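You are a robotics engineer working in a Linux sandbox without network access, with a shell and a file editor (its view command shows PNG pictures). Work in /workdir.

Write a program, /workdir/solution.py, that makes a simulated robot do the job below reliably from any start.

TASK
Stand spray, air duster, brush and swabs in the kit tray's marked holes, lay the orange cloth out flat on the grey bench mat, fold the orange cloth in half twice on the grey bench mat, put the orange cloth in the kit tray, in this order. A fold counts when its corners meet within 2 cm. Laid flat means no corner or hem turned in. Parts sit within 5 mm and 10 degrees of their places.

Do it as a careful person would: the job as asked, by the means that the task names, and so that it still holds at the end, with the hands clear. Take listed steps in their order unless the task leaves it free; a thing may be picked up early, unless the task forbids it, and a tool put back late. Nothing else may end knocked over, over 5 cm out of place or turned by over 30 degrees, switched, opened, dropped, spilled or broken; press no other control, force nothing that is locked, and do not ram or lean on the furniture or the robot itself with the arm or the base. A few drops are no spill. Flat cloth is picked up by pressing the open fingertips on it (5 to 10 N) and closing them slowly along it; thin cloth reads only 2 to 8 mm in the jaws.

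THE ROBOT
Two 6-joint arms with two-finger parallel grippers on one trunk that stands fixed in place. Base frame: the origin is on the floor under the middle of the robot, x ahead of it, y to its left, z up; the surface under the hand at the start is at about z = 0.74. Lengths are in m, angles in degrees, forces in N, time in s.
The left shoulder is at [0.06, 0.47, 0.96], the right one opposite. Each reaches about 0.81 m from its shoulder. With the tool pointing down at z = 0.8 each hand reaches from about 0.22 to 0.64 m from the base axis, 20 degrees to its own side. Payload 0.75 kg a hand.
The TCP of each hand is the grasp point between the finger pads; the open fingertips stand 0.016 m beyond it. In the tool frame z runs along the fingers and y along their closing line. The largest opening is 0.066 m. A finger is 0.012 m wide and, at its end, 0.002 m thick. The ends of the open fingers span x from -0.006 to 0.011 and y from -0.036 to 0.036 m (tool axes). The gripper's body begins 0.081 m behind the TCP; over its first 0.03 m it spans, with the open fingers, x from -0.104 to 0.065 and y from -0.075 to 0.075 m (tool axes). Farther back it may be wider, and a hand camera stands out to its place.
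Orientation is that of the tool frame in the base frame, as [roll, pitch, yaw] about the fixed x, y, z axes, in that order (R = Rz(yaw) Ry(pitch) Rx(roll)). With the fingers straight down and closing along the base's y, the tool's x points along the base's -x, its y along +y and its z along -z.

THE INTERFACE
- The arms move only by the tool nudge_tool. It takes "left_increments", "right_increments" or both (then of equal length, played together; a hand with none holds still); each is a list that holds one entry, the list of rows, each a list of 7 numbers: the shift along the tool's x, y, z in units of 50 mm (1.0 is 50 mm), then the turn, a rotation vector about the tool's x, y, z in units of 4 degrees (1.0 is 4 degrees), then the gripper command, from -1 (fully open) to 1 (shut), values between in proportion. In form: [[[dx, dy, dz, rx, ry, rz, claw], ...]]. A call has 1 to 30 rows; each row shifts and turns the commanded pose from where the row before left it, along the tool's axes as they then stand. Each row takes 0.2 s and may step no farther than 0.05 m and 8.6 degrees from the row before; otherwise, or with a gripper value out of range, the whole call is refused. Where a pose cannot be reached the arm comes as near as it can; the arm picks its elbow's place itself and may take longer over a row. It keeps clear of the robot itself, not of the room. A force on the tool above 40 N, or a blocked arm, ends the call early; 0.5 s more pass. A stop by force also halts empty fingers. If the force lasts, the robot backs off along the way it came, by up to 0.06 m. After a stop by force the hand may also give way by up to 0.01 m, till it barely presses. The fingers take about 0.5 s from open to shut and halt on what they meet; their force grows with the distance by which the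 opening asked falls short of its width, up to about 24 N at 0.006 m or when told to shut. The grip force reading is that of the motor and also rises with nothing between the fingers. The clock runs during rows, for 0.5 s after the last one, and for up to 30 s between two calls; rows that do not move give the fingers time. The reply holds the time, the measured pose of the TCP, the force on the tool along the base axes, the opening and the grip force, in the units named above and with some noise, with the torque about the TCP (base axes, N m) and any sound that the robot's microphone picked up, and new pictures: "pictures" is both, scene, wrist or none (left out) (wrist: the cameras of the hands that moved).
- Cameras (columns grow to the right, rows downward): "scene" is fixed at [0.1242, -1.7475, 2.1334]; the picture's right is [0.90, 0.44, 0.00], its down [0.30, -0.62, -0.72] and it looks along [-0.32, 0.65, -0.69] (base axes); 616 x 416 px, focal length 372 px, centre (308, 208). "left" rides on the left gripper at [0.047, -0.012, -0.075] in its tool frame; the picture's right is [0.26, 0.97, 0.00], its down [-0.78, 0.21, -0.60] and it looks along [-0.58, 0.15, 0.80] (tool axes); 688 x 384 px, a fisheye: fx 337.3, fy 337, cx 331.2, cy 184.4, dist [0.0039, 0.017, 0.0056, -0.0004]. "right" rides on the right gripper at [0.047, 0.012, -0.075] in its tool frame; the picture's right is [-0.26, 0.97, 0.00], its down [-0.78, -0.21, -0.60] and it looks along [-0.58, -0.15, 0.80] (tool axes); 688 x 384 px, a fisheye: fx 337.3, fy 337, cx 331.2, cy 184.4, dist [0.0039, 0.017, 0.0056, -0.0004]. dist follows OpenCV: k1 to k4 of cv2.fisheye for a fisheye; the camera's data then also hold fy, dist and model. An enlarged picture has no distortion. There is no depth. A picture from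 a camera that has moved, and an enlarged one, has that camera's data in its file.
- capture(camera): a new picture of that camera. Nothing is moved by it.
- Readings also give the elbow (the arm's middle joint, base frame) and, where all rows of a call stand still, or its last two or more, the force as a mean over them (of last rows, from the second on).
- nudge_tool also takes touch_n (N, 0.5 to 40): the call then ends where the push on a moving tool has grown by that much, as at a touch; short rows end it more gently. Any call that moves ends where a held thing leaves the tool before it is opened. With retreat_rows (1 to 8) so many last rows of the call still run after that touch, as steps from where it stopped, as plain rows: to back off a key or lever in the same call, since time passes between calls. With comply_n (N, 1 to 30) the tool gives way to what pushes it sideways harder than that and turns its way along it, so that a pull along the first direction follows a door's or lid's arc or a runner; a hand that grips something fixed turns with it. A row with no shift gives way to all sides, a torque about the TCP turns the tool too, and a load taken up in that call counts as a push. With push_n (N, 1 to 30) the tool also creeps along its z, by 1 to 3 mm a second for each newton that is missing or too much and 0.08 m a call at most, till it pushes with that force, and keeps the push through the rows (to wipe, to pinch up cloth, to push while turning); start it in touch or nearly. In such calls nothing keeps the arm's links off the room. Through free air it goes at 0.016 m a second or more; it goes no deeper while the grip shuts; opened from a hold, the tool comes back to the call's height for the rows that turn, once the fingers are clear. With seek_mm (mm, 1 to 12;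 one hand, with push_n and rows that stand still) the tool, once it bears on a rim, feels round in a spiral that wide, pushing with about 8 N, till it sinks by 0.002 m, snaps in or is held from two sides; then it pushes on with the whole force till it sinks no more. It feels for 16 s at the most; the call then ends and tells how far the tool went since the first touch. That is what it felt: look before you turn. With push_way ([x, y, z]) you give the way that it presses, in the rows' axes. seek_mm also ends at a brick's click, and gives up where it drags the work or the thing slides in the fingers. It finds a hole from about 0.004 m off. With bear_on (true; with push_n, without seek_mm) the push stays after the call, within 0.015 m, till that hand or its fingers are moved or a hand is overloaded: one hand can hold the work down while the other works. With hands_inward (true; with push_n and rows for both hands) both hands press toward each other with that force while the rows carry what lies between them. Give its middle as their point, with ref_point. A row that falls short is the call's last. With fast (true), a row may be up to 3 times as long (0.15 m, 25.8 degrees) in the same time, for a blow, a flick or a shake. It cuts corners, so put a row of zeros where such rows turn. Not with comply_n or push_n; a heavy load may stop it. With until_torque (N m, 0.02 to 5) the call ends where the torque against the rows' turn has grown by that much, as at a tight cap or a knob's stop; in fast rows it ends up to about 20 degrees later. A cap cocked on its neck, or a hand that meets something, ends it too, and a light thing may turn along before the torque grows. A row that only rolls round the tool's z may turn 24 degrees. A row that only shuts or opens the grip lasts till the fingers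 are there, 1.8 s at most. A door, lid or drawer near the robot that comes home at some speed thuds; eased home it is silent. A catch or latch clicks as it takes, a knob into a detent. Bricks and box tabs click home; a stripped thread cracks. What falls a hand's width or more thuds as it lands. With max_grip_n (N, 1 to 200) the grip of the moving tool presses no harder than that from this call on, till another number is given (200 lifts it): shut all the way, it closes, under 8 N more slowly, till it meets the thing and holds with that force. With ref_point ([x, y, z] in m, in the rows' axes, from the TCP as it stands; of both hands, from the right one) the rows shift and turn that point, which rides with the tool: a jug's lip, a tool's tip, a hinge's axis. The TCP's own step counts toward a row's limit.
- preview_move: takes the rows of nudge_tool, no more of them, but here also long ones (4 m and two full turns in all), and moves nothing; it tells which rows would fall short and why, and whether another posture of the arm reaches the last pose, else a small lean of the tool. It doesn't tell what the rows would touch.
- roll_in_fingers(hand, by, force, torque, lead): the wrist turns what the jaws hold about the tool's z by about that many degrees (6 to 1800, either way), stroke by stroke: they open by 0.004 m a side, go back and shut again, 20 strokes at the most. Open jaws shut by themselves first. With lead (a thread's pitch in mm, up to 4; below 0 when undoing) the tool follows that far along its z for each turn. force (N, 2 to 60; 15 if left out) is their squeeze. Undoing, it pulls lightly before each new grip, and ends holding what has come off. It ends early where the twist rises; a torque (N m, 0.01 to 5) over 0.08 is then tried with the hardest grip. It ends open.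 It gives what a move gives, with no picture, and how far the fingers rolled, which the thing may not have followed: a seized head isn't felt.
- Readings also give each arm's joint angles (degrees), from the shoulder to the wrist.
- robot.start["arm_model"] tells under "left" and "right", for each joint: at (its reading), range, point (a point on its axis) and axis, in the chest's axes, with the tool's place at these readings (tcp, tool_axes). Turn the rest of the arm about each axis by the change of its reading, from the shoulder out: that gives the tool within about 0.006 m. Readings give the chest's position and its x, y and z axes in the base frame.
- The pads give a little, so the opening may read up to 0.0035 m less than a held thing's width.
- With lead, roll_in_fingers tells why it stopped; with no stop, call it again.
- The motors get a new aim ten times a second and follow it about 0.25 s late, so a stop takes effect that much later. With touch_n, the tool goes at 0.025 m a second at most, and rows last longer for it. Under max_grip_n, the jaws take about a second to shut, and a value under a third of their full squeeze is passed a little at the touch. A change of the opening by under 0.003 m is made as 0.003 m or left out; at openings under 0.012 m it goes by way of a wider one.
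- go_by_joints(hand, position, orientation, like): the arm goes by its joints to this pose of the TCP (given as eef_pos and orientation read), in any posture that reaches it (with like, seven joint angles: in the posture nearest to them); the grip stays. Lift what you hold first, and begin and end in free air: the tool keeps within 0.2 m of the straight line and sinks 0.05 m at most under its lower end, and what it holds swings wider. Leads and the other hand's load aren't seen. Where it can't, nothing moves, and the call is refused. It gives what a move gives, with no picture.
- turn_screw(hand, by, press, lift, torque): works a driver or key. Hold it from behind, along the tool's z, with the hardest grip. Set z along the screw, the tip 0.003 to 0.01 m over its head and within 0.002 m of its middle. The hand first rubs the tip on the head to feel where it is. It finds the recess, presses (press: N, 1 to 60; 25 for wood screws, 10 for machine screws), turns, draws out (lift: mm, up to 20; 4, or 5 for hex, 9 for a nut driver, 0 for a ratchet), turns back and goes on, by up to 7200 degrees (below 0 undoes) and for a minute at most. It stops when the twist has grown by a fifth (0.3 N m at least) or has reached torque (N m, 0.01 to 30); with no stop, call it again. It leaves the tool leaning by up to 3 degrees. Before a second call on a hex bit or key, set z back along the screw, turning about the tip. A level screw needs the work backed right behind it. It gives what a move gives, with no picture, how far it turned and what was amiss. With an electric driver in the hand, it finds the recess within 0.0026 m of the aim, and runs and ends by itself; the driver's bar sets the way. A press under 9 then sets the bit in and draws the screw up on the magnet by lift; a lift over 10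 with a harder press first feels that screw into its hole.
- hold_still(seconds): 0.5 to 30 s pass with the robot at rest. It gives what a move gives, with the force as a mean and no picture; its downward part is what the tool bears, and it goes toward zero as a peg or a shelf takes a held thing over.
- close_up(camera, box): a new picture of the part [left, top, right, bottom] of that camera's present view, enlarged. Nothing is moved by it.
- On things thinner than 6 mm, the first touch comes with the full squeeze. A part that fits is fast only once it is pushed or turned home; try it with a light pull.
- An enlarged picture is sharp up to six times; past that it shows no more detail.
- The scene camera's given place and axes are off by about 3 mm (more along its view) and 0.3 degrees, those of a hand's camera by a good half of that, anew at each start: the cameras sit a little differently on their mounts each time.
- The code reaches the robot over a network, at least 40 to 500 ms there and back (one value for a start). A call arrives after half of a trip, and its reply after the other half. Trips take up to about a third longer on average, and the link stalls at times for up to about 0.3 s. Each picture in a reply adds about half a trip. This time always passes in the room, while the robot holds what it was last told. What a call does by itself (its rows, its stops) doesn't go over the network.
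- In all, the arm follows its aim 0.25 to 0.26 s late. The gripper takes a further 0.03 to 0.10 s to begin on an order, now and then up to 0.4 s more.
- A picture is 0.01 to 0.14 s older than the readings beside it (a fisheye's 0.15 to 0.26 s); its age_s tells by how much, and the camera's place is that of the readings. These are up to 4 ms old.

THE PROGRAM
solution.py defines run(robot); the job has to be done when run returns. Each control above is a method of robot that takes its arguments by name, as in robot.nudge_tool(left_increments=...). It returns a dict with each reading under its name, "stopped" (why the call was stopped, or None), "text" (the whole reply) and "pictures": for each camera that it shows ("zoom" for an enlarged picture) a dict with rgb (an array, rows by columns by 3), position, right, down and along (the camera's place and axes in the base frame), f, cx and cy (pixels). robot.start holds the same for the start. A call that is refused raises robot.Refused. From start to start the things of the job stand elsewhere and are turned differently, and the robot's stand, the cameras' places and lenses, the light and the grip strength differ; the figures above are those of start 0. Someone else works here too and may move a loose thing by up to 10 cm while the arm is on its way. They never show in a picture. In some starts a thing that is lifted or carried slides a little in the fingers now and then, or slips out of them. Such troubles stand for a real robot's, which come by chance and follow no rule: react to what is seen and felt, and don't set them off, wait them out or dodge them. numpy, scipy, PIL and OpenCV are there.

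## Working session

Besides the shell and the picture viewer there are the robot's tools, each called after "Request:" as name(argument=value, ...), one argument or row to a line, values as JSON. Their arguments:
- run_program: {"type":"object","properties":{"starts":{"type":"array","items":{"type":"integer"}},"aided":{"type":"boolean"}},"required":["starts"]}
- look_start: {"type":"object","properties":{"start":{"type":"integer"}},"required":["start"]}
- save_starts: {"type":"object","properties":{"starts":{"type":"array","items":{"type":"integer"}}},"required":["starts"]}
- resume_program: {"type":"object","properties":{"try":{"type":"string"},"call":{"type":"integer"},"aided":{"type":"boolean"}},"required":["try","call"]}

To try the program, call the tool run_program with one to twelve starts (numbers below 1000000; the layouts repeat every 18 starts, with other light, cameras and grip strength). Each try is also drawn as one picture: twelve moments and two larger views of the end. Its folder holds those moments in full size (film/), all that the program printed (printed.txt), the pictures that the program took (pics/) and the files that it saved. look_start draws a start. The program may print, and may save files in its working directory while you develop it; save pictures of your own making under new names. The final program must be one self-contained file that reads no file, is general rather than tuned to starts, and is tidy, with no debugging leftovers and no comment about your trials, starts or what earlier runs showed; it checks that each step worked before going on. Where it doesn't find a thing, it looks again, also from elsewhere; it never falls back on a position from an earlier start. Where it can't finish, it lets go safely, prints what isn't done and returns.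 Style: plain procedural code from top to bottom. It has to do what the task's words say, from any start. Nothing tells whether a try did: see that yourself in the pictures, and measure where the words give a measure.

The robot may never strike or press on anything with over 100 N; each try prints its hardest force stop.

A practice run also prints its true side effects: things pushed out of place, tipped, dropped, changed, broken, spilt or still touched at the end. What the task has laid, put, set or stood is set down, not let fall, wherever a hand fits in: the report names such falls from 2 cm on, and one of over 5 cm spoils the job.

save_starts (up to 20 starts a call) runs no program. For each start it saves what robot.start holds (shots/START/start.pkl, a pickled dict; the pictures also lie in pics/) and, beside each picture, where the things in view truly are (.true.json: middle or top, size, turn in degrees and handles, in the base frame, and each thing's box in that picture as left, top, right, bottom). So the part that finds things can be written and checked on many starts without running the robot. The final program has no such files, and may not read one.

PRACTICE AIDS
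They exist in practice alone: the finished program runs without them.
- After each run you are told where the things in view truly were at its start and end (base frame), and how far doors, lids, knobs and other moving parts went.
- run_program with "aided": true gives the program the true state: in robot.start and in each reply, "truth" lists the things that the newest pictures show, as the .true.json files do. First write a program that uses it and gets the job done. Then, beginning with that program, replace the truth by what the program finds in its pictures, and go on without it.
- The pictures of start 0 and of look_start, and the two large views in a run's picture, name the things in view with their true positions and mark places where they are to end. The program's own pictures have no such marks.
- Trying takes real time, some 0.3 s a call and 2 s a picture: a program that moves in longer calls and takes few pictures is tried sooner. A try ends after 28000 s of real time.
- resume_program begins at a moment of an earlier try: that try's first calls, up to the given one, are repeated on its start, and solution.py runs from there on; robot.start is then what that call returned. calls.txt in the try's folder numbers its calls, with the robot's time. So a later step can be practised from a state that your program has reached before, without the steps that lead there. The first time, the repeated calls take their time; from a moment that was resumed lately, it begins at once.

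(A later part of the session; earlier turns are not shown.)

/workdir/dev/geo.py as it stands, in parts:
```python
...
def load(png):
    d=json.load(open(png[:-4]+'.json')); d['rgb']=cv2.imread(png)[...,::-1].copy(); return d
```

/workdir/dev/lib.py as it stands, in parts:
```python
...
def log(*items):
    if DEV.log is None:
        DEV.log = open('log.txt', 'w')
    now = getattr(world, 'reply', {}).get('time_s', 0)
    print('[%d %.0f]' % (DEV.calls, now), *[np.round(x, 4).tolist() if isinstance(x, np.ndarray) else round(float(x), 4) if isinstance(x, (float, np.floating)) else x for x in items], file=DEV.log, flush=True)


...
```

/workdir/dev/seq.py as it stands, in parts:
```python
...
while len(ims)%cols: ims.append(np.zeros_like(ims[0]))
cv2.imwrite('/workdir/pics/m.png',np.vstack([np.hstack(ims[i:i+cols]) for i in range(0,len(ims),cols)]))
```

```bash
cd /workdir; grep -n "ends\|PAT\|SEEN\|TRUE" runs/130_start0/log.txt | awk -F'[][ ]' '($2>=347 && $2<=385) || ($2>=785 && $2<=824)' | sed 's/, / /g' | cut -c1-170
```

```text
133:[347 472] SEEN cover 0.52 mid [397 110] sides [156 315 155 316] diag [347 357] bends [80 73 59 80] dent 1 bulge 5 turn -0 
134:[347 472]   TRUE 0.53 top 0.76 sides [5 314 11 317] diag [310 321] [[466 -48 743] [469 -52 758] [475 262 748] [468 269 744]] 
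138:[352 482] PAT press 10.0 K [470 107 748] x [-3 0 6 -2] y [-156 -160 154 161] z [3 18 8 4] SPREAD 321 0.53 0.76 tips [[357 270 765] [320 -300 1017]]
139:[353 485] PAT press -0.3 K [470 107 748] x [-3 0 6 -2] y [-156 -160 154 161] z [3 18 8 3] SPREAD 321 0.53 0.76 tips [[358 258 765] [319 -300 1016]]
140:[354 487] PAT press 0.1 K [470 107 748] x [-3 0 6 -2] y [-156 -160 154 161] z [3 18 8 4] SPREAD 321 0.53 0.76 tips [[377 249 766] [319 -300 1016]]
141:[355 489] PAT press 0.0 K [470 107 748] x [-3 0 6 -2] y [-156 -160 154 161] z [3 18 9 4] SPREAD 321 0.53 0.761 tips [[389 241 766] [319 -300 1016]]
142:[356 491] PAT press 13.0 K [470 107 749] x [-3 0 6 -2] y [-156 -160 154 161] z [3 18 10 5] SPREAD 321 0.52 0.763 tips [[394 240 756] [319 -300 1016]]
143:[357 494] PAT press 5.1 K [469 107 751] x [-3 0 6 -3] y [-155 -160 153 162] z [3 18 14 8] SPREAD 321 0.52 0.771 tips [[398 235 747] [319 -300 1016]]
145:[359 496] PAT steer K [469 106 754] x [-2 1 6 -4] y [-154 -159 152 161] z [3 18 21 15] SPREAD 319 0.51 0.78 tips [[400 232 756] [319 -300 1016]]
146:[360 497] ends [0.3985 0.2698 0.74] [0.3973 -0.0528 0.7532]
147:[360 497] PAT scooped K [468 107 753] x [-2 1 5 -5] y [-155 -159 153 161] z [3 18 20 12] SPREAD 320 0.51 0.777 tips [[399 233 753] [319 -300 1016]]
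148:[362 499] PAT steer K [467 103 766] x [-1 2 4 -5] y [-152 -156 150 157] z [3 18 44 39] SPREAD 313 0.5 0.806 tips [[399 225 779] [319 -300 1016]]
149:[365 502] PAT steer K [468 85 790] x [-2 1 5 -3] y [-133 -137 131 139] z [3 18 90 87] SPREAD 276 0.44 0.844 tips [[403 187 814] [319 -300 1016]]
150:[368 505] PAT steer K [470 38 804] x [-3 0 5 -2] y [-87 -91 85 92] z [3 18 117 116] SPREAD 183 0.33 0.866 tips [[398 112 835] [319 -300 1016]]
151:[370 507] PAT steer K [470 7 794] x [-4 -1 6 -1] y [-55 -59 54 60] z [3 18 98 99] SPREAD 119 0.3 0.847 tips [[399 57 815] [319 -300 1016]]
152:[372 509] PAT steer K [470 -21 780] x [-3 0 5 -2] y [-27 -31 27 31] z [3 18 69 70] SPREAD 62 0.27 0.815 tips [[398 12 784] [319 -300 1016]]
153:[373 510] PAT steer K [472 -39 777] x [-6 -3 8 1] y [-9 -13 9 13] z [3 18 63 63] SPREAD 26 0.25 0.807 tips [[397 -12 761] [319 -300 1016]]
155:[375 512] PAT opened K [463 -52 765] x [3 5 -5 -4] y [4 0 -11 8] z [3 18 32 48] SPREAD 19 0.25 0.803 tips [[398 -12 755] [319 -300 1016]]
156:[376 514] PAT off K [470 -60 752] x [-3 0 1 2] y [11 4 -14 -2] z [3 10 11 22] SPREAD 25 0.28 0.77 tips [[394 -50 789] [319 -300 1016]]
157:[378 519] PAT steer K [470 -60 752] x [-3 0 1 2] y [11 4 -14 -2] z [3 10 11 22] SPREAD 25 0.28 0.77 tips [[357 11 765] [319 -300 1016]]
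158:[381 522] PAT steer K [470 -60 752] x [-3 0 1 2] y [11 4 -14 -2] z [3 10 11 22] SPREAD 25 0.28 0.77 tips [[356 -49 769] [319 -300 1017]]
159:[384 526] SEEN cover 0.28 mid [397 13] sides [149 166 151 155] diag [221 218] bends [66 57 58 55] dent 1 bulge 10 turn -0 
160:[384 526]   TRUE 0.28 top 0.77 sides [8 18 12 14] diag [25 7] [[466 -48 743] [469 -55 750] [471 -73 751] [472 -61 762]] SPREAD 25
161:[384 526] PAT mat K [470 -60 752] x [-3 0 1 2] y [11 4 -14 -2] z [3 10 11 22] SPREAD 25 0.28 0.77 tips [[375 121 969] [381 -72 975]]
376:[785 1253] SEEN cover 0.51 mid [396 109] sides [150 315 156 315] diag [342 358] bends [73 80 66 85] dent 2 bulge 6 turn -3 
377:[785 1253]   TRUE 0.52 top 0.762 sides [7 314 13 317] diag [308 323] [[466 -52 743] [462 -58 756] [477 256 756] [469 265 743]] 
381:[790 1263] PAT press 9.0 K [469 102 750] x [-2 -6 9 0] y [-155 -161 153 162] z [3 16 16 3] SPREAD 323 0.52 0.762 tips [[362 271 764] [319 -299 1017]]
382:[791 1266] PAT press 7.1 K [469 102 750] x [-2 -6 9 0] y [-155 -161 153 162] z [3 16 16 3] SPREAD 323 0.52 0.762 tips [[366 267 765] [319 -299 1017]]
383:[792 1268] PAT press 1.4 K [468 102 750] x [-2 -6 8 0] y [-155 -161 153 162] z [3 16 16 3] SPREAD 323 0.51 0.762 tips [[378 245 766] [319 -299 1017]]
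384:[793 1270] PAT press 4.9 K [469 102 750] x [-2 -6 9 0] y [-154 -160 152 163] z [3 16 16 3] SPREAD 323 0.51 0.762 tips [[394 241 764] [319 -299 1017]]
385:[794 1273] PAT press 3.1 K [469 102 750] x [-2 -6 9 0] y [-154 -160 152 163] z [3 16 17 4] SPREAD 323 0.51 0.762 tips [[400 239 755] [319 -299 1017]]
386:[795 1275] PAT press 8.0 K [468 102 750] x [-2 -6 9 -1] y [-154 -160 152 163] z [3 16 18 5] SPREAD 323 0.51 0.768 tips [[400 236 748] [319 -299 1017]]
388:[797 1277] PAT steer K [468 101 753] x [-2 -6 10 -2] y [-153 -159 150 163] z [3 16 23 11] SPREAD 322 0.5 0.777 tips [[402 233 754] [319 -299 1017]]
389:[798 1278] ends [0.403 0.2701 0.74] [0.3916 -0.0556 0.7523]
390:[798 1278] PAT scooped K [468 101 753] x [-2 -6 10 -2] y [-153 -159 150 163] z [3 16 23 10] SPREAD 322 0.5 0.775 tips [[400 234 752] [319 -299 1017]]
391:[800 1280] PAT steer K [465 98 766] x [1 -3 8 -7] y [-150 -156 145 160] z [3 16 48 35] SPREAD 316 0.49 0.804 tips [[397 222 777] [319 -299 1017]]
392:[803 1283] PAT steer K [467 78 789] x [0 -4 12 -8] y [-130 -136 120 146] z [3 16 93 85] SPREAD 282 0.42 0.845 tips [[402 185 814] [319 -299 1017]]
393:[806 1286] PAT steer K [468 26 802] x [-2 -6 7 1] y [-78 -84 71 91] z [3 16 117 114] SPREAD 176 0.33 0.864 tips [[399 110 834] [319 -300 1017]]
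394:[808 1288] PAT steer K [466 -3 792] x [0 -4 4 -1] y [-49 -55 43 61] z [3 16 95 95] SPREAD 116 0.3 0.844 tips [[395 57 813] [319 -300 1017]]
395:[810 1290] PAT steer K [465 -32 777] x [1 -3 2 0] y [-20 -26 15 31] z [3 16 64 65] SPREAD 57 0.27 0.815 tips [[396 7 784] [319 -300 1017]]
396:[811 1292] PAT steer K [466 -49 773] x [0 -4 3 0] y [-3 -9 0 13] z [3 16 55 57] SPREAD 22 0.24 0.805 tips [[391 -14 760] [319 -300 1017]]
398:[813 1293] PAT opened K [460 -57 763] x [7 2 -8 -1] y [5 -1 -10 6] z [3 16 26 46] SPREAD 20 0.24 0.8 tips [[391 -15 757] [319 -300 1017]]
399:[814 1295] PAT off K [469 -62 750] x [-2 -1 1 2] y [10 2 -10 -2] z [3 9 6 21] SPREAD 20 0.28 0.772 tips [[389 -53 790] [319 -300 1017]]
400:[816 1300] PAT steer K [469 -62 750] x [-2 -1 1 2] y [10 2 -10 -2] z [3 9 6 21] SPREAD 20 0.28 0.772 tips [[351 8 765] [319 -300 1017]]
401:[820 1304] PAT steer K [469 -62 750] x [-2 -1 1 2] y [10 2 -10 -2] z [3 9 6 21] SPREAD 20 0.28 0.772 tips [[352 -51 766] [319 -300 1017]]
402:[823 1309] SEEN cover 0.28 mid [396 10] sides [152 160 152 159] diag [223 218] bends [79 38 52 59] dent 0 bulge 10 turn 0 
403:[823 1309]   TRUE 0.28 top 0.772 sides [8 12 8 13] diag [20 6] [[466 -52 743] [467 -60 749] [470 -72 746] [471 -64 761]] SPREAD 20
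404:[823 1309] PAT mat K [469 -62 750] x [-2 -1 1 2] y [10 2 -10 -2] z [3 9 6 21] SPREAD 20 0.28 0.772 tips [[371 119 969] [373 -75 974]]
```

```bash
cd /workdir; python3 - <<'EOF'
import cv2,numpy as np,pickle,glob
ims=[]
for f in sorted(glob.glob('runs/130_start0/looks/*.pkl')):
    n=int(f.split('/')[-1][:4])
    if 345<=n<=385 or 784<=n<=824:
        d=pickle.load(open(f,'rb'))
        if d['camera']=='left': continue
        im=cv2.imdecode(d['png'],1); im=cv2.resize(im,(460,313),interpolation=cv2.INTER_AREA); cv2.putText(im,f[-14:],(3,14),0,0.45,(0,255,255),1); ims.append(im)
for n in (539,577,717,756,1065,1103,1462,1500):
    im=cv2.imread('runs/131_start108/pics/%d_zoom.png'%n); h,w=im.shape[:2]; im=cv2.resize(im[int(h*.2):int(h*.8),int(w*.2):int(w*.8)],(460,313),interpolation=cv2.INTER_CUBIC); cv2.putText(im,'108 %d'%n,(3,14),0,0.45,(0,255,255),1); ims.append(im)
while len(ims)%4: ims.append(np.zeros_like(ims[0]))
cv2.imwrite('pics/m.png',np.vstack([np.hstack(ims[i:i+4]) for i in range(0,len(ims),4)]))
EOF
```

```text
(no output)
```

View /workdir/pics/m.png

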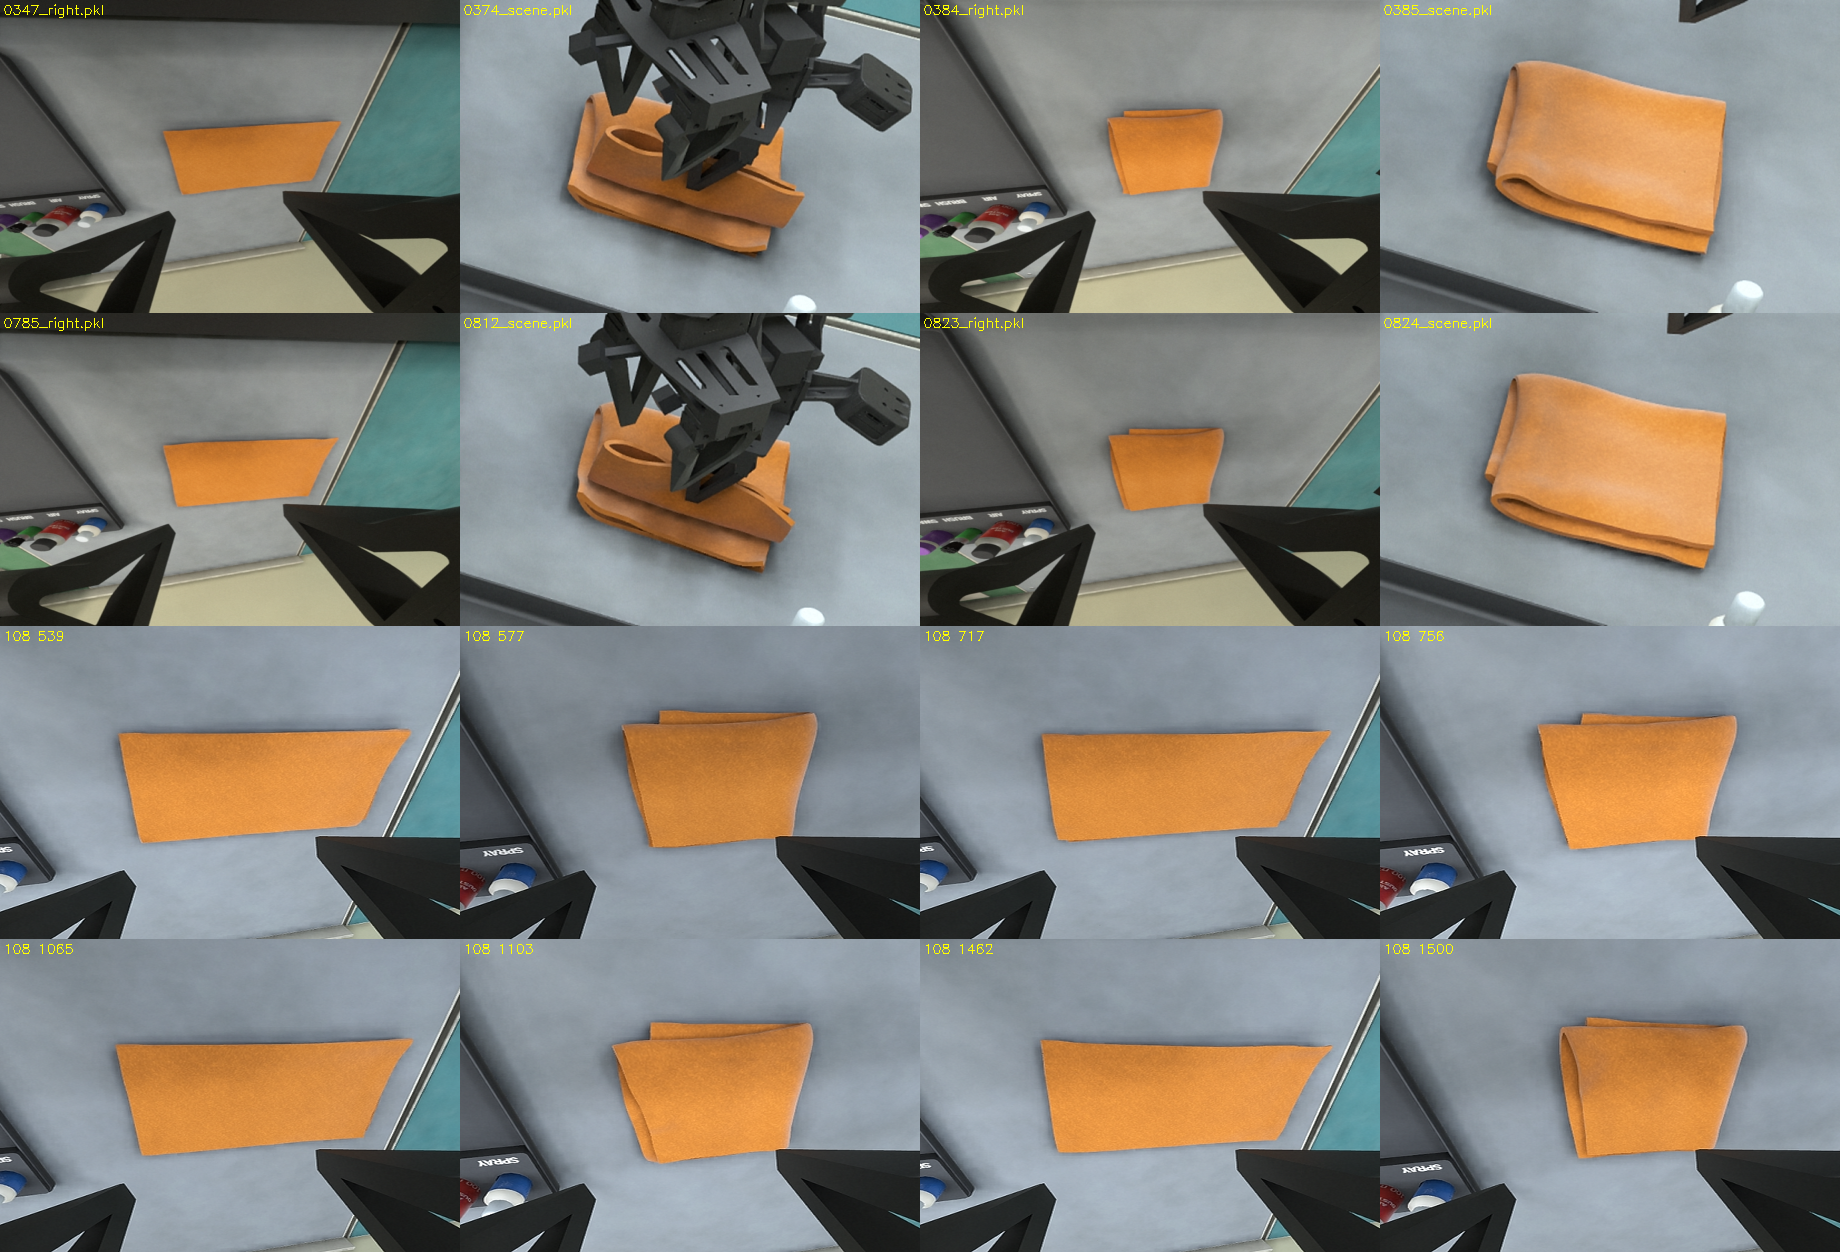

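```bash
cd /workdir; cat > dev/scp.py <<'EOF'
import sys,re,glob,numpy as np
rows=[]
for run in sorted(sum([glob.glob('/workdir/runs/'+p) for p in sys.argv[1:]],[])):
  L=open(run+'/log.txt').read().split('\n')
  def pat(l):
    m=re.search(r'K (\[.*?\]) x (\[.*?\]) y (\[.*?\]) z (\[.*?\]) SPREAD (\d+).*tips (.*)',l); K,x,y,z,s,t=[np.array(eval(g)) for g in m.groups()]; return K,x+K[0],y+K[1],z,s,t
  for i,l in enumerate(L):
    if ' ends ' in l:
        start,end=eval(re.search(r'ends (.*)',l).group(1).replace('] [','],[')); start,end=np.array(start)*1000,np.array(end)*1000
        P=[k for k in range(i) if 'PAT press' in L[k]][-6:]
        try: o=min(k for k in range(i,len(L)) if 'PAT opened' in L[k]); m=min(k for k in range(i,len(L)) if 'PAT mat' in L[k])
        except ValueError: continue
        c=pat(L[m]); s=pat(L[P[0]]); St=[pat(L[k]) for k in range(i,o) if 'PAT steer' in L[k]]
        y=c[2]; S=y[0]-y[1]+y[3]-y[2]
        rows.append((S,'%-12s S%3d p%3d q%3d lead %2d dx %3d| z %s f %s y %s | k3-k2 y %s z %s | last z %d %d %d'%(run.split('/')[-1][:],S,y[0]-y[1],y[3]-y[2],s[2][3]-s[2][2],s[1][2]-s[1][3],[int(pat(L[k])[5][0][2]-740) for k in P],[round(float(L[k].split('press ')[1].split()[0])) for k in P],[int(pat(L[k])[5][0][1]-start[1]) for k in P],[int(a[2][3]-a[2][2]) for a in St],[int(a[3][3]-a[3][2]) for a in St],St[-1][5][0][2],pat(L[o])[5][0][2],pat(L[o+1])[5][0][2])))
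for S,r in sorted(rows): print(r.replace(', ',' '))
EOF
python3 dev/scp.py "128_*" "129_*" "130_*"
```

```text
128_start14  S  7 p  7 q  0 lead 11 dx  10| z [27 27 29 25 17 8] f [3 16 1 8 11 9] y [1 -2 -25 -27 -30 -36] | k3-k2 y [8 14 16 22 36 45] z [-9 -7 -7 -8 -7 6] | last z 764 764 792
128_start13  S  9 p -5 q 14 lead  2 dx   5| z [23 24 25 23 15 6] f [9 -1 2 1 8 8] y [0 -9 -20 -28 -29 -36] | k3-k2 y [5 11 18 12 10 10] z [-10 -9 -9 -6 -6 -4] | last z 764 763 795
130_start0   S 13 p 14 q -1 lead 18 dx  15| z [25 26 27 25 15 7] f [10 0 2 1 8 9] y [1 -9 -19 -27 -28 -34] | k3-k2 y [18 27 31 28 17 13] z [-7 -1 4 7 12 15] | last z 766 765 792
128_start11  S 14 p 14 q  0 lead 18 dx  11| z [21 21 21 20 12 3] f [1 10 13 1 5 5] y [0 -3 -23 -33 -33 -34] | k3-k2 y [21 29 34 26 12 4] z [-8 -10 -7 1 9 13] | last z 764 764 808
130_start16  S 15 p  6 q  9 lead  8 dx   6| z [24 24 24 22 15 6] f [6 4 2 6 10 8] y [0 -3 -24 -27 -30 -36] | k3-k2 y [11 3 6 6 10 7] z [-7 1 -1 0 1 1] | last z 765 764 811
130_start0   S 16 p  8 q  8 lead  9 dx   9| z [24 25 26 24 15 8] f [9 7 1 5 3 8] y [0 -3 -25 -29 -31 -34] | k3-k2 y [15 26 20 18 16 13] z [-13 -8 -3 0 1 2] | last z 760 757 790
130_start2   S 16 p  3 q 13 lead  5 dx   7| z [24 24 24 22 15 6] f [4 8 14 13 12 10] y [2 -3 -22 -30 -31 -33] | k3-k2 y [10 12 10 10 13 11] z [-14 -9 -7 -7 -4 -4] | last z 765 764 788
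128_start6   S 17 p 15 q  2 lead 16 dx  11| z [24 24 25 24 15 6] f [5 10 1 1 12 6] y [1 0 -27 -29 -29 -33] | k3-k2 y [18 41 26 30 18 11] z [-15 -20 -4 0 5 9] | last z 765 765 789
128_start8   S 17 p 15 q  2 lead 16 dx  12| z [25 25 27 24 15 7] f [9 2 1 3 15 9] y [0 -1 -24 -28 -30 -33] | k3-k2 y [14 16 21 20 20 18] z [-6 -8 3 7 9 13] | last z 766 766 789
129_start13  S 17 p 11 q  6 lead  8 dx   8| z [24 25 24 22 14 7] f [6 2 2 6 9 9] y [0 -10 -19 -27 -30 -35] | k3-k2 y [10 14 42 37 34 14] z [-23 -26 -33 -23 -3 7] | last z 763 762 794
129_start5   S 17 p 14 q  3 lead 14 dx   8| z [23 23 25 23 14 5] f [10 -1 0 1 10 7] y [0 -6 -23 -28 -29 -33] | k3-k2 y [12 16 14 8 10 5] z [-1 -1 0 3 4 7] | last z 764 764 810
130_start16  S 17 p  5 q 12 lead  8 dx   6| z [23 24 26 23 14 6] f [9 2 1 1 9 4] y [0 -5 -24 -28 -30 -36] | k3-k2 y [12 22 16 23 17 12] z [-17 -12 -1 0 3 4] | last z 764 764 810
128_start1   S 18 p 12 q  6 lead 11 dx   6| z [25 26 27 25 16 7] f [9 0 1 2 4 6] y [0 -3 -24 -28 -29 -37] | k3-k2 y [8 7 8 6 5 4] z [0 1 3 3 2 3] | last z 765 764 790
128_start13  S 18 p 12 q  6 lead 11 dx  10| z [24 24 24 22 15 6] f [10 4 1 6 9 0] y [0 -4 -23 -27 -29 -36] | k3-k2 y [15 9 15 18 20 7] z [-13 -3 -8 -7 -1 6] | last z 766 763 794
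129_start9   S 18 p 15 q  3 lead 14 dx   8| z [24 24 24 23 15 6] f [7 7 15 12 11 8] y [-1 -4 -21 -30 -32 -37] | k3-k2 y [15 38 21 20 17 13] z [1 3 5 7 9 16] | last z 765 762 792
130_start11  S 18 p  7 q 11 lead  7 dx   8| z [22 22 23 23 12 3] f [4 6 2 2 11 10] y [0 -3 -25 -27 -29 -34] | k3-k2 y [5 7 5 7 6 8] z [0 -1 1 2 4 1] | last z 766 766 806
130_start17  S 18 p 12 q  6 lead  9 dx   4| z [24 24 23 22 15 6] f [5 4 14 13 11 9] y [0 -9 -18 -29 -33 -35] | k3-k2 y [13 14 19 21 16 9] z [-14 -7 -9 -6 1 4] | last z 768 767 790
128_start11  S 19 p  7 q 12 lead 10 dx  12| z [21 21 23 22 11 3] f [6 0 1 1 13 6] y [0 -4 -26 -28 -30 -34] | k3-k2 y [5 2 4 8 12 14] z [3 1 2 2 1 2] | last z 765 765 805
129_start3   S 19 p  9 q 10 lead  6 dx   3| z [24 24 24 23 16 6] f [6 1 6 12 10 8] y [0 -4 -20 -29 -32 -34] | k3-k2 y [4 5 16 27 7 8] z [-4 -3 -5 -7 -2 1] | last z 765 765 794
130_start0   S 19 p  7 q 12 lead  7 dx   8| z [25 25 26 26 16 7] f [10 0 0 0 13 5] y [0 -11 -20 -28 -29 -34] | k3-k2 y [7 8 7 6 4 4] z [-5 -3 -1 1 1 0] | last z 761 755 789
128_start4   S 20 p 14 q  6 lead 17 dx  18| z [25 25 26 24 17 8] f [9 6 2 2 11 1] y [2 -1 -24 -28 -29 -34] | k3-k2 y [9 33 33 31 29 23] z [6 4 8 12 17 20] | last z 765 763 795
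128_start10  S 21 p 15 q  6 lead 15 dx  11| z [23 24 24 23 15 6] f [10 0 2 2 11 0] y [0 -9 -20 -28 -29 -38] | k3-k2 y [12 8 30 25 17 10] z [-13 -9 -16 -10 1 7] | last z 764 762 789
129_start15  S 21 p 10 q 11 lead  6 dx   7| z [22 22 24 23 13 4] f [10 -1 0 1 8 5] y [0 -7 -24 -28 -30 -35] | k3-k2 y [12 14 15 15 13 11] z [-15 -7 -4 -2 1 4] | last z 764 764 806
130_start0   S 21 p 11 q 10 lead  7 dx   6| z [25 25 26 26 15 8] f [10 -1 2 1 11 13] y [0 -9 -19 -27 -29 -34] | k3-k2 y [9 13 25 31 16 11] z [-3 -2 -1 0 3 3] | last z 768 766 791
129_start7   S 22 p 16 q  6 lead 18 dx  15| z [26 25 26 24 17 8] f [8 2 9 9 12 9] y [2 0 -20 -28 -32 -34] | k3-k2 y [20 10 12 12 12 15] z [-12 -8 -15 -13 -8 3] | last z 765 764 794
130_start2   S 22 p 11 q 11 lead 11 dx   9| z [24 24 25 24 15 6] f [5 9 1 1 11 8] y [0 -5 -23 -27 -29 -37] | k3-k2 y [10 7 16 28 19 14] z [-16 -13 -13 -13 -3 2] | last z 764 764 792
130_start12  S 27 p 13 q 14 lead  7 dx   7| z [25 26 25 25 15 7] f [9 -1 1 1 10 2] y [0 -9 -19 -31 -32 -34] | k3-k2 y [10 14 24 32 21 13] z [-20 -26 -21 -18 -8 -2] | last z 764 764 784
128_start13  S 32 p 11 q 21 lead 11 dx  10| z [24 24 24 22 14 6] f [3 2 5 12 10 12] y [0 -10 -19 -27 -32 -35] | k3-k2 y [14 30 9 8 11 15] z [-14 -18 -16 -14 -12 -8] | last z 765 763 794
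129_start11  S 33 p 11 q 22 lead 11 dx  10| z [22 22 22 21 12 4] f [9 3 12 10 10 9] y [0 -2 -21 -31 -33 -36] | k3-k2 y [10 32 1 4 6 12] z [-10 -27 -20 -19 -16 -13] | last z 764 764 804
129_start9   S 33 p 11 q 22 lead  9 dx   8| z [24 24 24 23 15 6] f [4 9 10 9 11 6] y [0 -5 -23 -30 -33 -34] | k3-k2 y [10 45 19 20 13 17] z [-9 -27 -18 -17 -12 -7] | last z 766 766 788
130_start16  S 37 p  7 q 30 lead  8 dx   7| z [24 24 24 22 15 6] f [6 0 3 10 8 10] y [0 -3 -24 -28 -30 -37] | k3-k2 y [4 4 -12 -10 3 15] z [0 -11 -18 -20 -23 -19] | last z 765 764 812
129_start12  S 43 p 13 q 30 lead -1 dx   3| z [23 23 23 22 21 8] f [5 7 11 2 0 13] y [-1 -3 -5 -4 -32 -33] | k3-k2 y [1 3 2 43 19 23] z [-14 -26 -37 -30 -21 -14] | last z 765 763 786
130_start17  S 87 p  6 q 81 lead  7 dx   5| z [24 24 26 25 15 6] f [9 0 2 2 15 8] y [0 -9 -20 -27 -30 -33] | k3-k2 y [10 17 34 58 77 79] z [-21 -16 -10 -12 -1 9] | last z 765 765 789
```

```bash
cd /workdir; grep -n "def park" -A28 dev/src/*.py | cut -d- -f3-; grep -n "def travel" -A40 dev/src/p45_room.py | cut -d- -f2-; sed -n 1,194p dev/src/p10_base.py | grep -n "def \|class " ; ls runs/131_start108/film; sed -n 1425,1470p runs/131_start108/calls.txt | tr '\n' ';'; head -3 runs/131_start108/calls.txt
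```

```text
dev/src/p45_room.py:137:def park(*hands):
    """Takes empty hands up and aside."""
    paths = {}
    for hand in hands:
        position, axes = pose(hand)
        paths[hand] = [(at_height(position, max(position[2], 0.93)), axes), mirrored(hand, *PARKED)]
    move(paths, 0.045, rest=1)


def make_way(hand):
    """Has the other hand out of this one's way."""
    if pose(OTHER[hand])[0][1] * SIDE[OTHER[hand]] < 0.28:
        park(OTHER[hand])


130:def travel(hand, goal, points=None, skip=None, step=0.035, rest=0):
    """Takes a hand to a pose by a clear way. Returns why it stopped, or None."""
    path = route(hand, pose(hand), goal, hand_points(world.jaws[hand]) if points is None else points, skip)
    path = [way for before, way in zip([pose(hand)] + path, path) if way is goal or norm(way[0] - before[0]) > 1e-4]
    return move({hand: path}, step, rest)


def park(*hands):
    """Takes empty hands up and aside."""
    paths = {}
    for hand in hands:
        position, axes = pose(hand)
        paths[hand] = [(at_height(position, max(position[2], 0.93)), axes), mirrored(hand, *PARKED)]
    move(paths, 0.045, rest=1)


def make_way(hand):
    """Has the other hand out of this one's way."""
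    if pose(OTHER[hand])[0][1] * SIDE[OTHER[hand]] < 0.28:
        park(OTHER[hand])


63:class Failed(Exception):
67:class Missed(Failed):
73:def unit(vector):
78:def norm(vector):
82:def turn(rotation_vector):
86:def turn_between(first, second):
91:def tilt_to(axis):
96:def heading(degrees):
100:def bearing(vector):
104:def at_height(point, z):
108:def tool(yaw=0.0, pitch=0.0, roll=0.0):
113:def tool_angles(hand, axes):
120:def between(hand, first, second, shares):
126:def to_base(frame, points):
131:def to_frame(frame, points):
137:def posture(hand, position, axes):
160:def correction(hand, arm, play=0.0):
172:def true_pose(hand, position, axes):
177:def motor_pose(hand, position, axes):
186:def ease(hand, position, axes):
00_0s.png
01_59s.png
02_137s.png
03_217s.png
04_422s.png
05_669s.png
06_919s.png
07_1133s.png
08_1564s.png
09_1927s.png
10_2495s.png
11_2636s.png
1425 2549.6 s nudge_tool;1426 2549.8 s close_up;1427 2550.2 s close_up;1428 2552.4 s nudge_tool;1429 2552.7 s close_up;1430 2553.0 s close_up;1431 2557.9 s nudge_tool;1432 2559.2 s nudge_tool;1433 2560.1 s nudge_tool;1434 2563.8 s nudge_tool;1435 2569.9 s nudge_tool;1436 2571.4 s nudge_tool;1437 2573.3 s nudge_tool;1438 2577.8 s nudge_tool;1439 2579.1 s nudge_tool;1440 2583.7 s nudge_tool;1441 2586.2 s nudge_tool;1442 2587.8 s nudge_tool;1443 2593.3 s nudge_tool;1444 2593.5 s close_up;1445 2593.8 s close_up;1446 2597.9 s nudge_tool;1447 2599.3 s nudge_tool;1448 2600.2 s nudge_tool;1449 2601.1 s nudge_tool;1450 2602.0 s nudge_tool;1451 2602.9 s nudge_tool;1452 2612.0 s nudge_tool;1453 2613.7 s nudge_tool;1454 2615.7 s nudge_tool;1455 2618.2 s nudge_tool;1456 2619.2 s go_by_joints;1457 2620.1 s go_by_joints;1458 2622.4 s nudge_tool;1459 2625.0 s nudge_tool;1460 2631.3 s nudge_tool;1461 2633.0 s nudge_tool;1462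 2634.7 s nudge_tool;1463 2635.7 s nudge_tool;1 4.3 s nudge_tool
2 4.5 s close_up
3 4.9 s close_up
```

```bash
cd /workdir; sed -n 1,194p dev/src/p10_base.py; sed -n 60,151p dev/src/p45_room.py
```

```text
"""Stands four cleaning things in the kit tray, spreads the cloth, folds it twice and stows it.

The arms' readings are first calibrated against the mat's edges and the tray's holes; all
places below are in that corrected base frame.
"""
from itertools import permutations, product
from types import SimpleNamespace as Bag

import cv2
import numpy as np
from scipy.ndimage import gaussian_filter1d, maximum_filter1d
from scipy.optimize import least_squares
from scipy.spatial.transform import Rotation

# ---------------------------------------------------------------- dimensions (m)

HANDS = ("left", "right")
SIDE = {"left": 1, "right": -1}
OTHER = {"left": "right", "right": "left"}
SHOULDER = {hand: np.array([0.06, 0.47 * SIDE[hand], 0.96]) for hand in HANDS}
UPPER_ARM, FOREARM, HAND_LENGTH = 0.3059, 0.300, 0.1997
JOINT_RANGE = np.array([(-175, 175), (-182, -8.8), (-9, 166), (-175, 175), (-105, 126), (-175, 175)])
TIP = 0.016
OPEN = 0.066
UP = np.array([0.0, 0.0, 1.0])
DOWN = np.diag([-1.0, 1.0, -1.0])

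TABLE = 0.74
MAT_HALF = (0.3411, 0.3718)
TRAY_HALF = (0.155, 0.111)
RACK_TOP = TABLE + 0.0344
RACK_X = (0.072, 0.1517)
TRAY_FLOOR = TABLE + 0.004
BASIN_X, BASIN_HALF = -0.04, (0.11, 0.106)
HOLE_X = 0.1163
HOLES = {"spray": (0.0787, 0.0161), "air duster": (0.0228, 0.0196),
         "brush": (-0.0314, 0.0095), "swabs": (-0.0795, 0.0130)}
PLATFORM_FRONT, PLATFORM_Z = 0.185, (0.79, 0.848)

# Each item is a cylinder with a coloured band and a cap; its colour goes up to "dyed", and it is
# gripped at "grip" over its foot.
ITEMS = {"spray": Bag(radius=0.0153, band=(0.0135, 0.0689), dyed=0.068, cap=0.009, height=0.110, grip=0.060),
         "air duster": Bag(radius=0.0188, band=(0.0055, 0.0912), dyed=0.091, cap=0.012, height=0.124, grip=0.074),
         "brush": Bag(radius=0.0088, band=(0.0005, 0.0649), dyed=0.064, cap=0.009, height=0.097, grip=0.059),
         "swabs": Bag(radius=0.0122, band=(0.007, 0.0649), dyed=0.086, cap=0.013, height=0.086, grip=0.062)}

# Colours: direction in the plane of blueness and greenness, how narrow it is, and the least strength.
COLOURS = {"spray": (-1, 2.5, 0.15), "air duster": (200, 4.0, 0.15), "brush": (88, 2.0, 0.33),
           "swabs": (287, 2.0, 0.11), "cloth": (177, 2.2, 0.22)}
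# Close to, an item also mirrors the cloth, so its colour is taken less narrowly.
HELD_COLOURS = {"spray": (-1, 1.2, 0.15), "air duster": (200, 4.0, 0.15), "brush": (98, 0.7, 0.33),
                "swabs": (275, 0.7, 0.14)}

# Spread of an arm's reading errors: six joint zeros, the shift and lean of its foot, and the
# shift and turn of its camera on the mount.
ERROR_SPREAD = np.r_[np.radians([0.8, 0.8, 0.8, 3, 3, 3]), [0.012] * 3, [0.006] * 2,
                     [0.0018] * 3, [0.003] * 3]
JOINT_PLAY = np.radians(0.07)

world = Bag()


class Failed(Exception):
    """A step of the job can't be done."""


class Missed(Failed):
    """One go at a step came to nothing; after a new look it can be tried again."""


# ---------------------------------------------------------------- geometry

def unit(vector):
    vector = np.asarray(vector, float)
    return vector / np.maximum(np.linalg.norm(vector, axis=-1, keepdims=True), 1e-12)


def norm(vector):
    return np.linalg.norm(vector, axis=-1)


def turn(rotation_vector):
    return cv2.Rodrigues(np.array(rotation_vector, float))[0]


def turn_between(first, second):
    """Rotation vector, in base axes, that takes one orientation to the other."""
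    return Rotation.from_matrix(second @ first.T).as_rotvec()


def tilt_to(axis):
    """The least rotation that takes the vertical to an axis."""
    return turn(unit(np.cross(UP, axis)) * np.arccos(np.clip(axis[2], -1, 1)))


def heading(degrees):
    return np.array([np.cos(np.radians(degrees)), np.sin(np.radians(degrees)), 0.0])


def bearing(vector):
    return np.degrees(np.arctan2(vector[1], vector[0]))


def at_height(point, z):
    return np.array([point[0], point[1], z])


def tool(yaw=0.0, pitch=0.0, roll=0.0):
    """Fingers down, the camera looking toward yaw; pitch swings the tips that way, roll to its left."""
    return Rotation.from_euler("xyz", [roll, -pitch, yaw], degrees=True).as_matrix() @ DOWN


def tool_angles(hand, axes):
    """Yaw, pitch and roll of the tool, the yaw within the range of the hand's wrist."""
    roll, pitch, yaw = Rotation.from_matrix(axes @ DOWN).as_euler("xyz", degrees=True)
    middle = -45 * SIDE[hand]
    return np.array([(yaw - middle + 180) % 360 - 180 + middle, -pitch, roll])


def between(hand, first, second, shares):
    """Poses on the straight way from one pose to another."""
    start, end = tool_angles(hand, first[1]), tool_angles(hand, second[1])
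    return [(first[0] + share * (second[0] - first[0]), tool(*(start + share * (end - start)))) for share in shares]


def to_base(frame, points):
    """Points given in a frame (x, y, turn about the vertical), in base coordinates."""
    return np.asarray(points, float) @ turn(UP * frame[2]).T + [frame[0], frame[1], 0]


def to_frame(frame, points):
    return (np.asarray(points, float) - [frame[0], frame[1], 0]) @ turn(UP * frame[2])


# ---------------------------------------------------------------- the arms' kinematics

def posture(hand, position, axes):
    """Joint angles, joint axes and points on them that bring the tool to a pose, elbow up."""
    shoulder = SHOULDER[hand]
    wrist = position - HAND_LENGTH * axes[:, 2]
    span = wrist - shoulder
    reach = norm(span)
    out = unit(at_height(span, 0))
    across = np.array([-out[1], out[0], 0])
    bend = (UPPER_ARM ** 2 + reach ** 2 - FOREARM ** 2) / (2 * UPPER_ARM * reach)
    rise = np.arctan2(span[2], span @ out) + np.arccos(np.clip(bend, -1, 1))
    elbow = shoulder + UPPER_ARM * (np.cos(rise) * out + np.sin(rise) * UP)
    forearm = unit(wrist - elbow)
    hinge = unit(np.cross(forearm, axes[:, 2]))
    angles = np.degrees([
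        np.arctan2(out[1], out[0]), -rise, rise - np.arctan2(forearm[2], forearm @ out),
        np.arctan2(np.cross(across, hinge) @ forearm, across @ hinge),
        np.arccos(np.clip(forearm @ axes[:, 2], -1, 1)),
        np.arctan2(np.cross(hinge, axes[:, 1]) @ axes[:, 2], hinge @ axes[:, 1])])
    return Bag(angles=angles, reach=reach, elbow=elbow, wrist=wrist,
               axes=np.array([UP, across, across, forearm, hinge, axes[:, 2]]),
               points=np.array([shoulder, shoulder, elbow, wrist, wrist, wrist]))


def correction(hand, arm, play=0.0):
    """Rotation and shift that take what is read in a posture to where it truly is."""
    error = world.error[hand]
    rotation = turn([error[9], error[10], 0])
    shift = SHOULDER[hand] - rotation @ SHOULDER[hand] + error[6:9]
    for axis, point, angle in zip(arm.axes, arm.points, error[:6] + play):
        step = turn(axis * angle)
        shift = shift + rotation @ (point - step @ point)
        rotation = rotation @ step
    return rotation, shift


def true_pose(hand, position, axes):
    rotation, shift = correction(hand, posture(hand, position, axes))
    return rotation @ position + shift, rotation @ axes


def motor_pose(hand, position, axes):
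    """The pose to ask for so that the tool truly gets to this one."""
    asked = position, axes
    for _ in range(3):
        rotation, shift = correction(hand, posture(hand, *asked))
        asked = rotation.T @ (position - shift), rotation.T @ axes
    return asked


def ease(hand, position, axes):
    """How far a pose is from the arm's limits, in degrees of joint travel; below 0 it is out of reach."""
    arm = posture(hand, np.asarray(position, float), axes)
    if arm.reach > UPPER_ARM + FOREARM:
        return -20 - 1000 * (arm.reach - UPPER_ARM - FOREARM)
    room = np.minimum(arm.angles - JOINT_RANGE[:, 0], JOINT_RANGE[:, 1] - arm.angles)
    return min(room[1], (room[[0, 3, 4, 5]] - 6).min(), (arm.angles[2] - 20) / 2, arm.angles[4] - 15)


    distance = np.ones(points.shape[:-1])
    for top, distances in world.heap:
        rows, columns = (np.clip(np.round(cells[..., k]).astype(int), 0, distances.shape[k] - 1) for k in (0, 1))
        distance = np.minimum(distance, np.hypot(distances[rows, columns], np.maximum(points[..., 2] - top, 0)))
    return distance


def basin_depth(points):
    """How far inside the walls of the tray's basin each point is, seen from above; below 0 it is outside."""
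    return (BASIN_HALF - abs(to_frame(world.tray, points)[..., :2] - (BASIN_X, 0))).min(-1)


def room(points, skip=None, cloth=True):
    """How far each point is from the robot's platform, the wall, the tray, the cloth and the items."""
    points = np.asarray(points, float)
    tray = box_distance(to_frame(world.tray, points), (*np.negative(TRAY_HALF), 0), (*TRAY_HALF, RACK_TOP))
    distances = [box_distance(points, (-1, -1, PLATFORM_Z[0]), (PLATFORM_FRONT, 1, PLATFORM_Z[1])),
                 MAT_HALF[0] - to_frame(world.mat, points)[..., 0], np.hypot(tray, np.maximum(basin_depth(points), 0))]
    if cloth:
        distances.append(cloth_distance(points))
    for name, (foot, axis) in world.places.items():
        if name != skip:
            item = ITEMS[name]
            along = (points - foot) @ axis
            sideways = norm(points - foot - along[..., None] * axis)
            parts = (max(item.radius, item.cap), item.height - 0.018), (item.cap, item.height)
            distances += [np.hypot(np.maximum(sideways - radius, 0), np.maximum(np.maximum(along - top, -along), 0))
                          for radius, top in parts]
    return np.min(distances, 0)


def swept(points, poses):
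    """Points given in the tool's axes, at each of the poses."""
    return np.array([position + points @ axes.T for position, axes in poses])


def route_margin(hand, path, points, skip):
    """By how much a path keeps clear of things and within reach; below 0 it falls short of what is wanted."""
    poses = [path[0]]
    for first, second in zip(path, path[1:]):
        swing = norm(tool_angles(hand, first[1]) - tool_angles(hand, second[1]))
        count = int(norm(second[0] - first[0]) / 0.015 + swing / 8) + 1
        poses += between(hand, first, second, np.arange(1, count + 1) / count)
    cloud = swept(points, poses)
    gaps = np.minimum(room(cloud, skip), cloud[..., 2] - TABLE).min(1)
    places = np.array([position for position, _ in poses])
    wanted = np.min([gaps[end] - 0.002 + 0.15 * norm((places - places[end])[:, :2]) for end in (0, -1)], 0)
    reach = np.array([ease(hand, *each) for each in poses[::2] + poses[-1:]])
    return min((gaps - np.minimum(wanted, 0.022)).min(), 0.002 * (reach.min() - min(reach[0], reach[-1], 2)))


def route(hand, start, goal, points, skip=None):
    """A way from one pose to another over whatever is between, no higher than it has to be."""
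    def over(end, level, inward):
        return at_height(end[0] + inward * unit(at_height(SHOULDER[hand] - end[0], 0)), max(end[0][2], level)), end[1]

    best = -np.inf, [goal]
    for first, last in ((0, 0), (0.05, 0), (0, 0.05), (0.05, 0.05), (0.12, 0.12)):
        for level in np.arange(min(start[0][2], goal[0][2]), max(start[0][2], goal[0][2], 1.0), 0.025):
            path = [over(start, start[0][2] + 0.03, 0)] * (first > 0)
            path += [over(start, level, first), over(goal, level, last)]
            path += [over(goal, goal[0][2] + 0.03, 0)] * (last > 0) + [goal]
            margin = route_margin(hand, [start] + path, points, skip)
            if margin >= 0:
                return path
            best = max(best, (margin, path), key=lambda option: option[0])
    log("route", best[0])  #DEV
    return best[1]


def travel(hand, goal, points=None, skip=None, step=0.035, rest=0):
    """Takes a hand to a pose by a clear way. Returns why it stopped, or None."""
    path = route(hand, pose(hand), goal, hand_points(world.jaws[hand]) if points is None else points, skip)
    path = [way for before, way in zip([pose(hand)] + path, path) if way is goal or norm(way[0] - before[0]) > 1e-4]
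    return move({hand: path}, step, rest)


def park(*hands):
    """Takes empty hands up and aside."""
    paths = {}
    for hand in hands:
        position, axes = pose(hand)
        paths[hand] = [(at_height(position, max(position[2], 0.93)), axes), mirrored(hand, *PARKED)]
    move(paths, 0.045, rest=1)


def make_way(hand):
    """Has the other hand out of this one's way."""
    if pose(OTHER[hand])[0][1] * SIDE[OTHER[hand]] < 0.28:
        park(OTHER[hand])
```

```bash
cd /workdir; grep -h "out of reach" runs/1[12]*/log.txt runs/130*/log.txt | cut -c1-420 | tail -12; awk -F'[][ ]' '$2>=403 && $2<=425' runs/130_start0/log.txt | cut -c1-330; python3 - <<'EOF'
import cv2,numpy as np
a=cv2.imread('/workdir/runs/131_start108/film/11_2636s.png'); print(a.shape)
h,w=a.shape[:2]; a=cv2.resize(a[:int(h*.45),int(w*.25):int(w*.7)],None,fx=3,fy=3,interpolation=cv2.INTER_CUBIC)
b=cv2.imread('/workdir/runs/131_start108/pics/1518_zoom.png'); b=cv2.resize(b,(int(b.shape[1]*a.shape[0]/b.shape[0]),a.shape[0]))
cv2.imwrite('/workdir/pics/m.png',np.hstack([a,b]))
EOF
ls runs/131_start108/pics | sort -n | tail -4
```

```text
[565 756] MISSED out of reach
[566 756] TEXT left hand out of reach, approached as far as the arm can: row 1 (row 1: the arm would meet the other arm; short by 0.017 m and 0.0 degrees)
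[8 508] TEXT left hand out of reach, approached as far as the arm can: row 2 (row 2: joint 2 at its end (1 is at the shoulder); short by 0.008 m and 4.0 degrees)
[429 589] TEXT right hand out of reach, approached as far as the arm can: row 1 (row 1: the arm is stretched; short by 0.0 m and 4.0 degrees)
[649 986] TEXT right hand out of reach, approached as far as the arm can: row 1 (row 1: the arm is stretched; short by 0.0 m and 4.0 degrees)
[322 508] TEXT right hand out of reach, approached as far as the arm can: row 1 (row 1: the arm can't take that pose from this posture; short by 0.0 m and 4.0 degrees)
[288 376] TEXT left hand out of reach, approached as far as the arm can: row 1 (row 1: the arm can't take that pose from this posture; short by 0.0 m and 4.0 degrees)
[415 588] TEXT right hand out of reach, approached as far as the arm can: row 9 (row 9: the arm can't take that pose from this posture; short by 0.014 m and 3.0 degrees)
[416 591] MISSED out of reach
[305 393] TEXT right hand out of reach, approached as far as the arm can: row 3 (row 3: the arm would meet the robot's body; short by 0.006 m and 0.0 degrees)
[436 611] TEXT left hand out of reach, approached as far as the arm can: row 1 (row 1: the arm can't take that pose from this posture; short by 0.0 m and 3.0 degrees)
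[511 782] TEXT right hand out of reach, approached as far as the arm can: row 1 (row 1: the arm can't take that pose from this posture; short by 0.0 m and 4.0 degrees)
[403 566] SEEN cover 0.35 mid [508, 175] sides [180, 168, 170, 132] diag [255, 200] bends [47, 16, 35, 26] dent 0 bulge 30 turn -43 
[403 566]   TRUE 0.33 top 0.783 sides [77, 59, 104, 145] diag [108, 150] [[450, 244, 743], [378, 219, 752], [383, 160, 743], [469, 100, 743]] SPREAD 150
[403 566] hems [(0.233, [[0.632, 0.146], [0.383, 0.223]]), (0.209, [[0.388, 0.161], [0.632, 0.146]]), (0.202, [[0.383, 0.223], [0.632, 0.146]])] 0.1342 ((62, True, 0.089, [15, 45]), 0.25, 0.61, [([0.616, 0.17], 15), ([0.479, 0.098], 45)])
[403 566] fetch right [0.4812, 0.0992, 0.74] [0.3972, -0.0559, 0.74]
[412 579] down [('right', array([3.8314, 4.115 , 9.4648]), np.float64(8.7))]
[414 588] pinched [0.0034]
[415 588] TEXT right hand out of reach, approached as far as the arm can: row 9 (row 9: the arm can't take that pose from this posture; short by 0.014 m and 3.0 degrees)
[416 591] MISSED out of reach
[420 596] SEEN cover 0.40 mid [472, 127] sides [153, 187, 163, 259] diag [307, 226] bends [44, 10, 42, 71] dent 17 bulge 26 turn 1 
[420 596]   TRUE 0.39 top 0.781 sides [86, 61, 158, 250] diag [128, 216] [[475, 243, 743], [390, 230, 754], [369, 173, 743], [373, 15, 750]] 
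[420 596] hems [(0.288, [[0.412, -0.031], [0.554, 0.243]]), (0.255, [[0.395, 0.233], [0.412, -0.031]]), (0.229, [[0.395, 0.233], [0.376, 0.017]])] 0.2586 ((29, True, 0.141, [60, 60]), 0.25, 0.61, [([0.54, 0.227], 60), ([0.41, -0.005], 60)])
[425 604] down [('left', array([ 1.0619, -2.7932,  7.1212]), np.float64(7.5)), ('right', array([-1.3142, -1.7077,  3.5897]), np.float64(7.6))]
(400, 640, 3)
1517_zoom.json
1517_zoom.png
1518_zoom.json
1518_zoom.png
```

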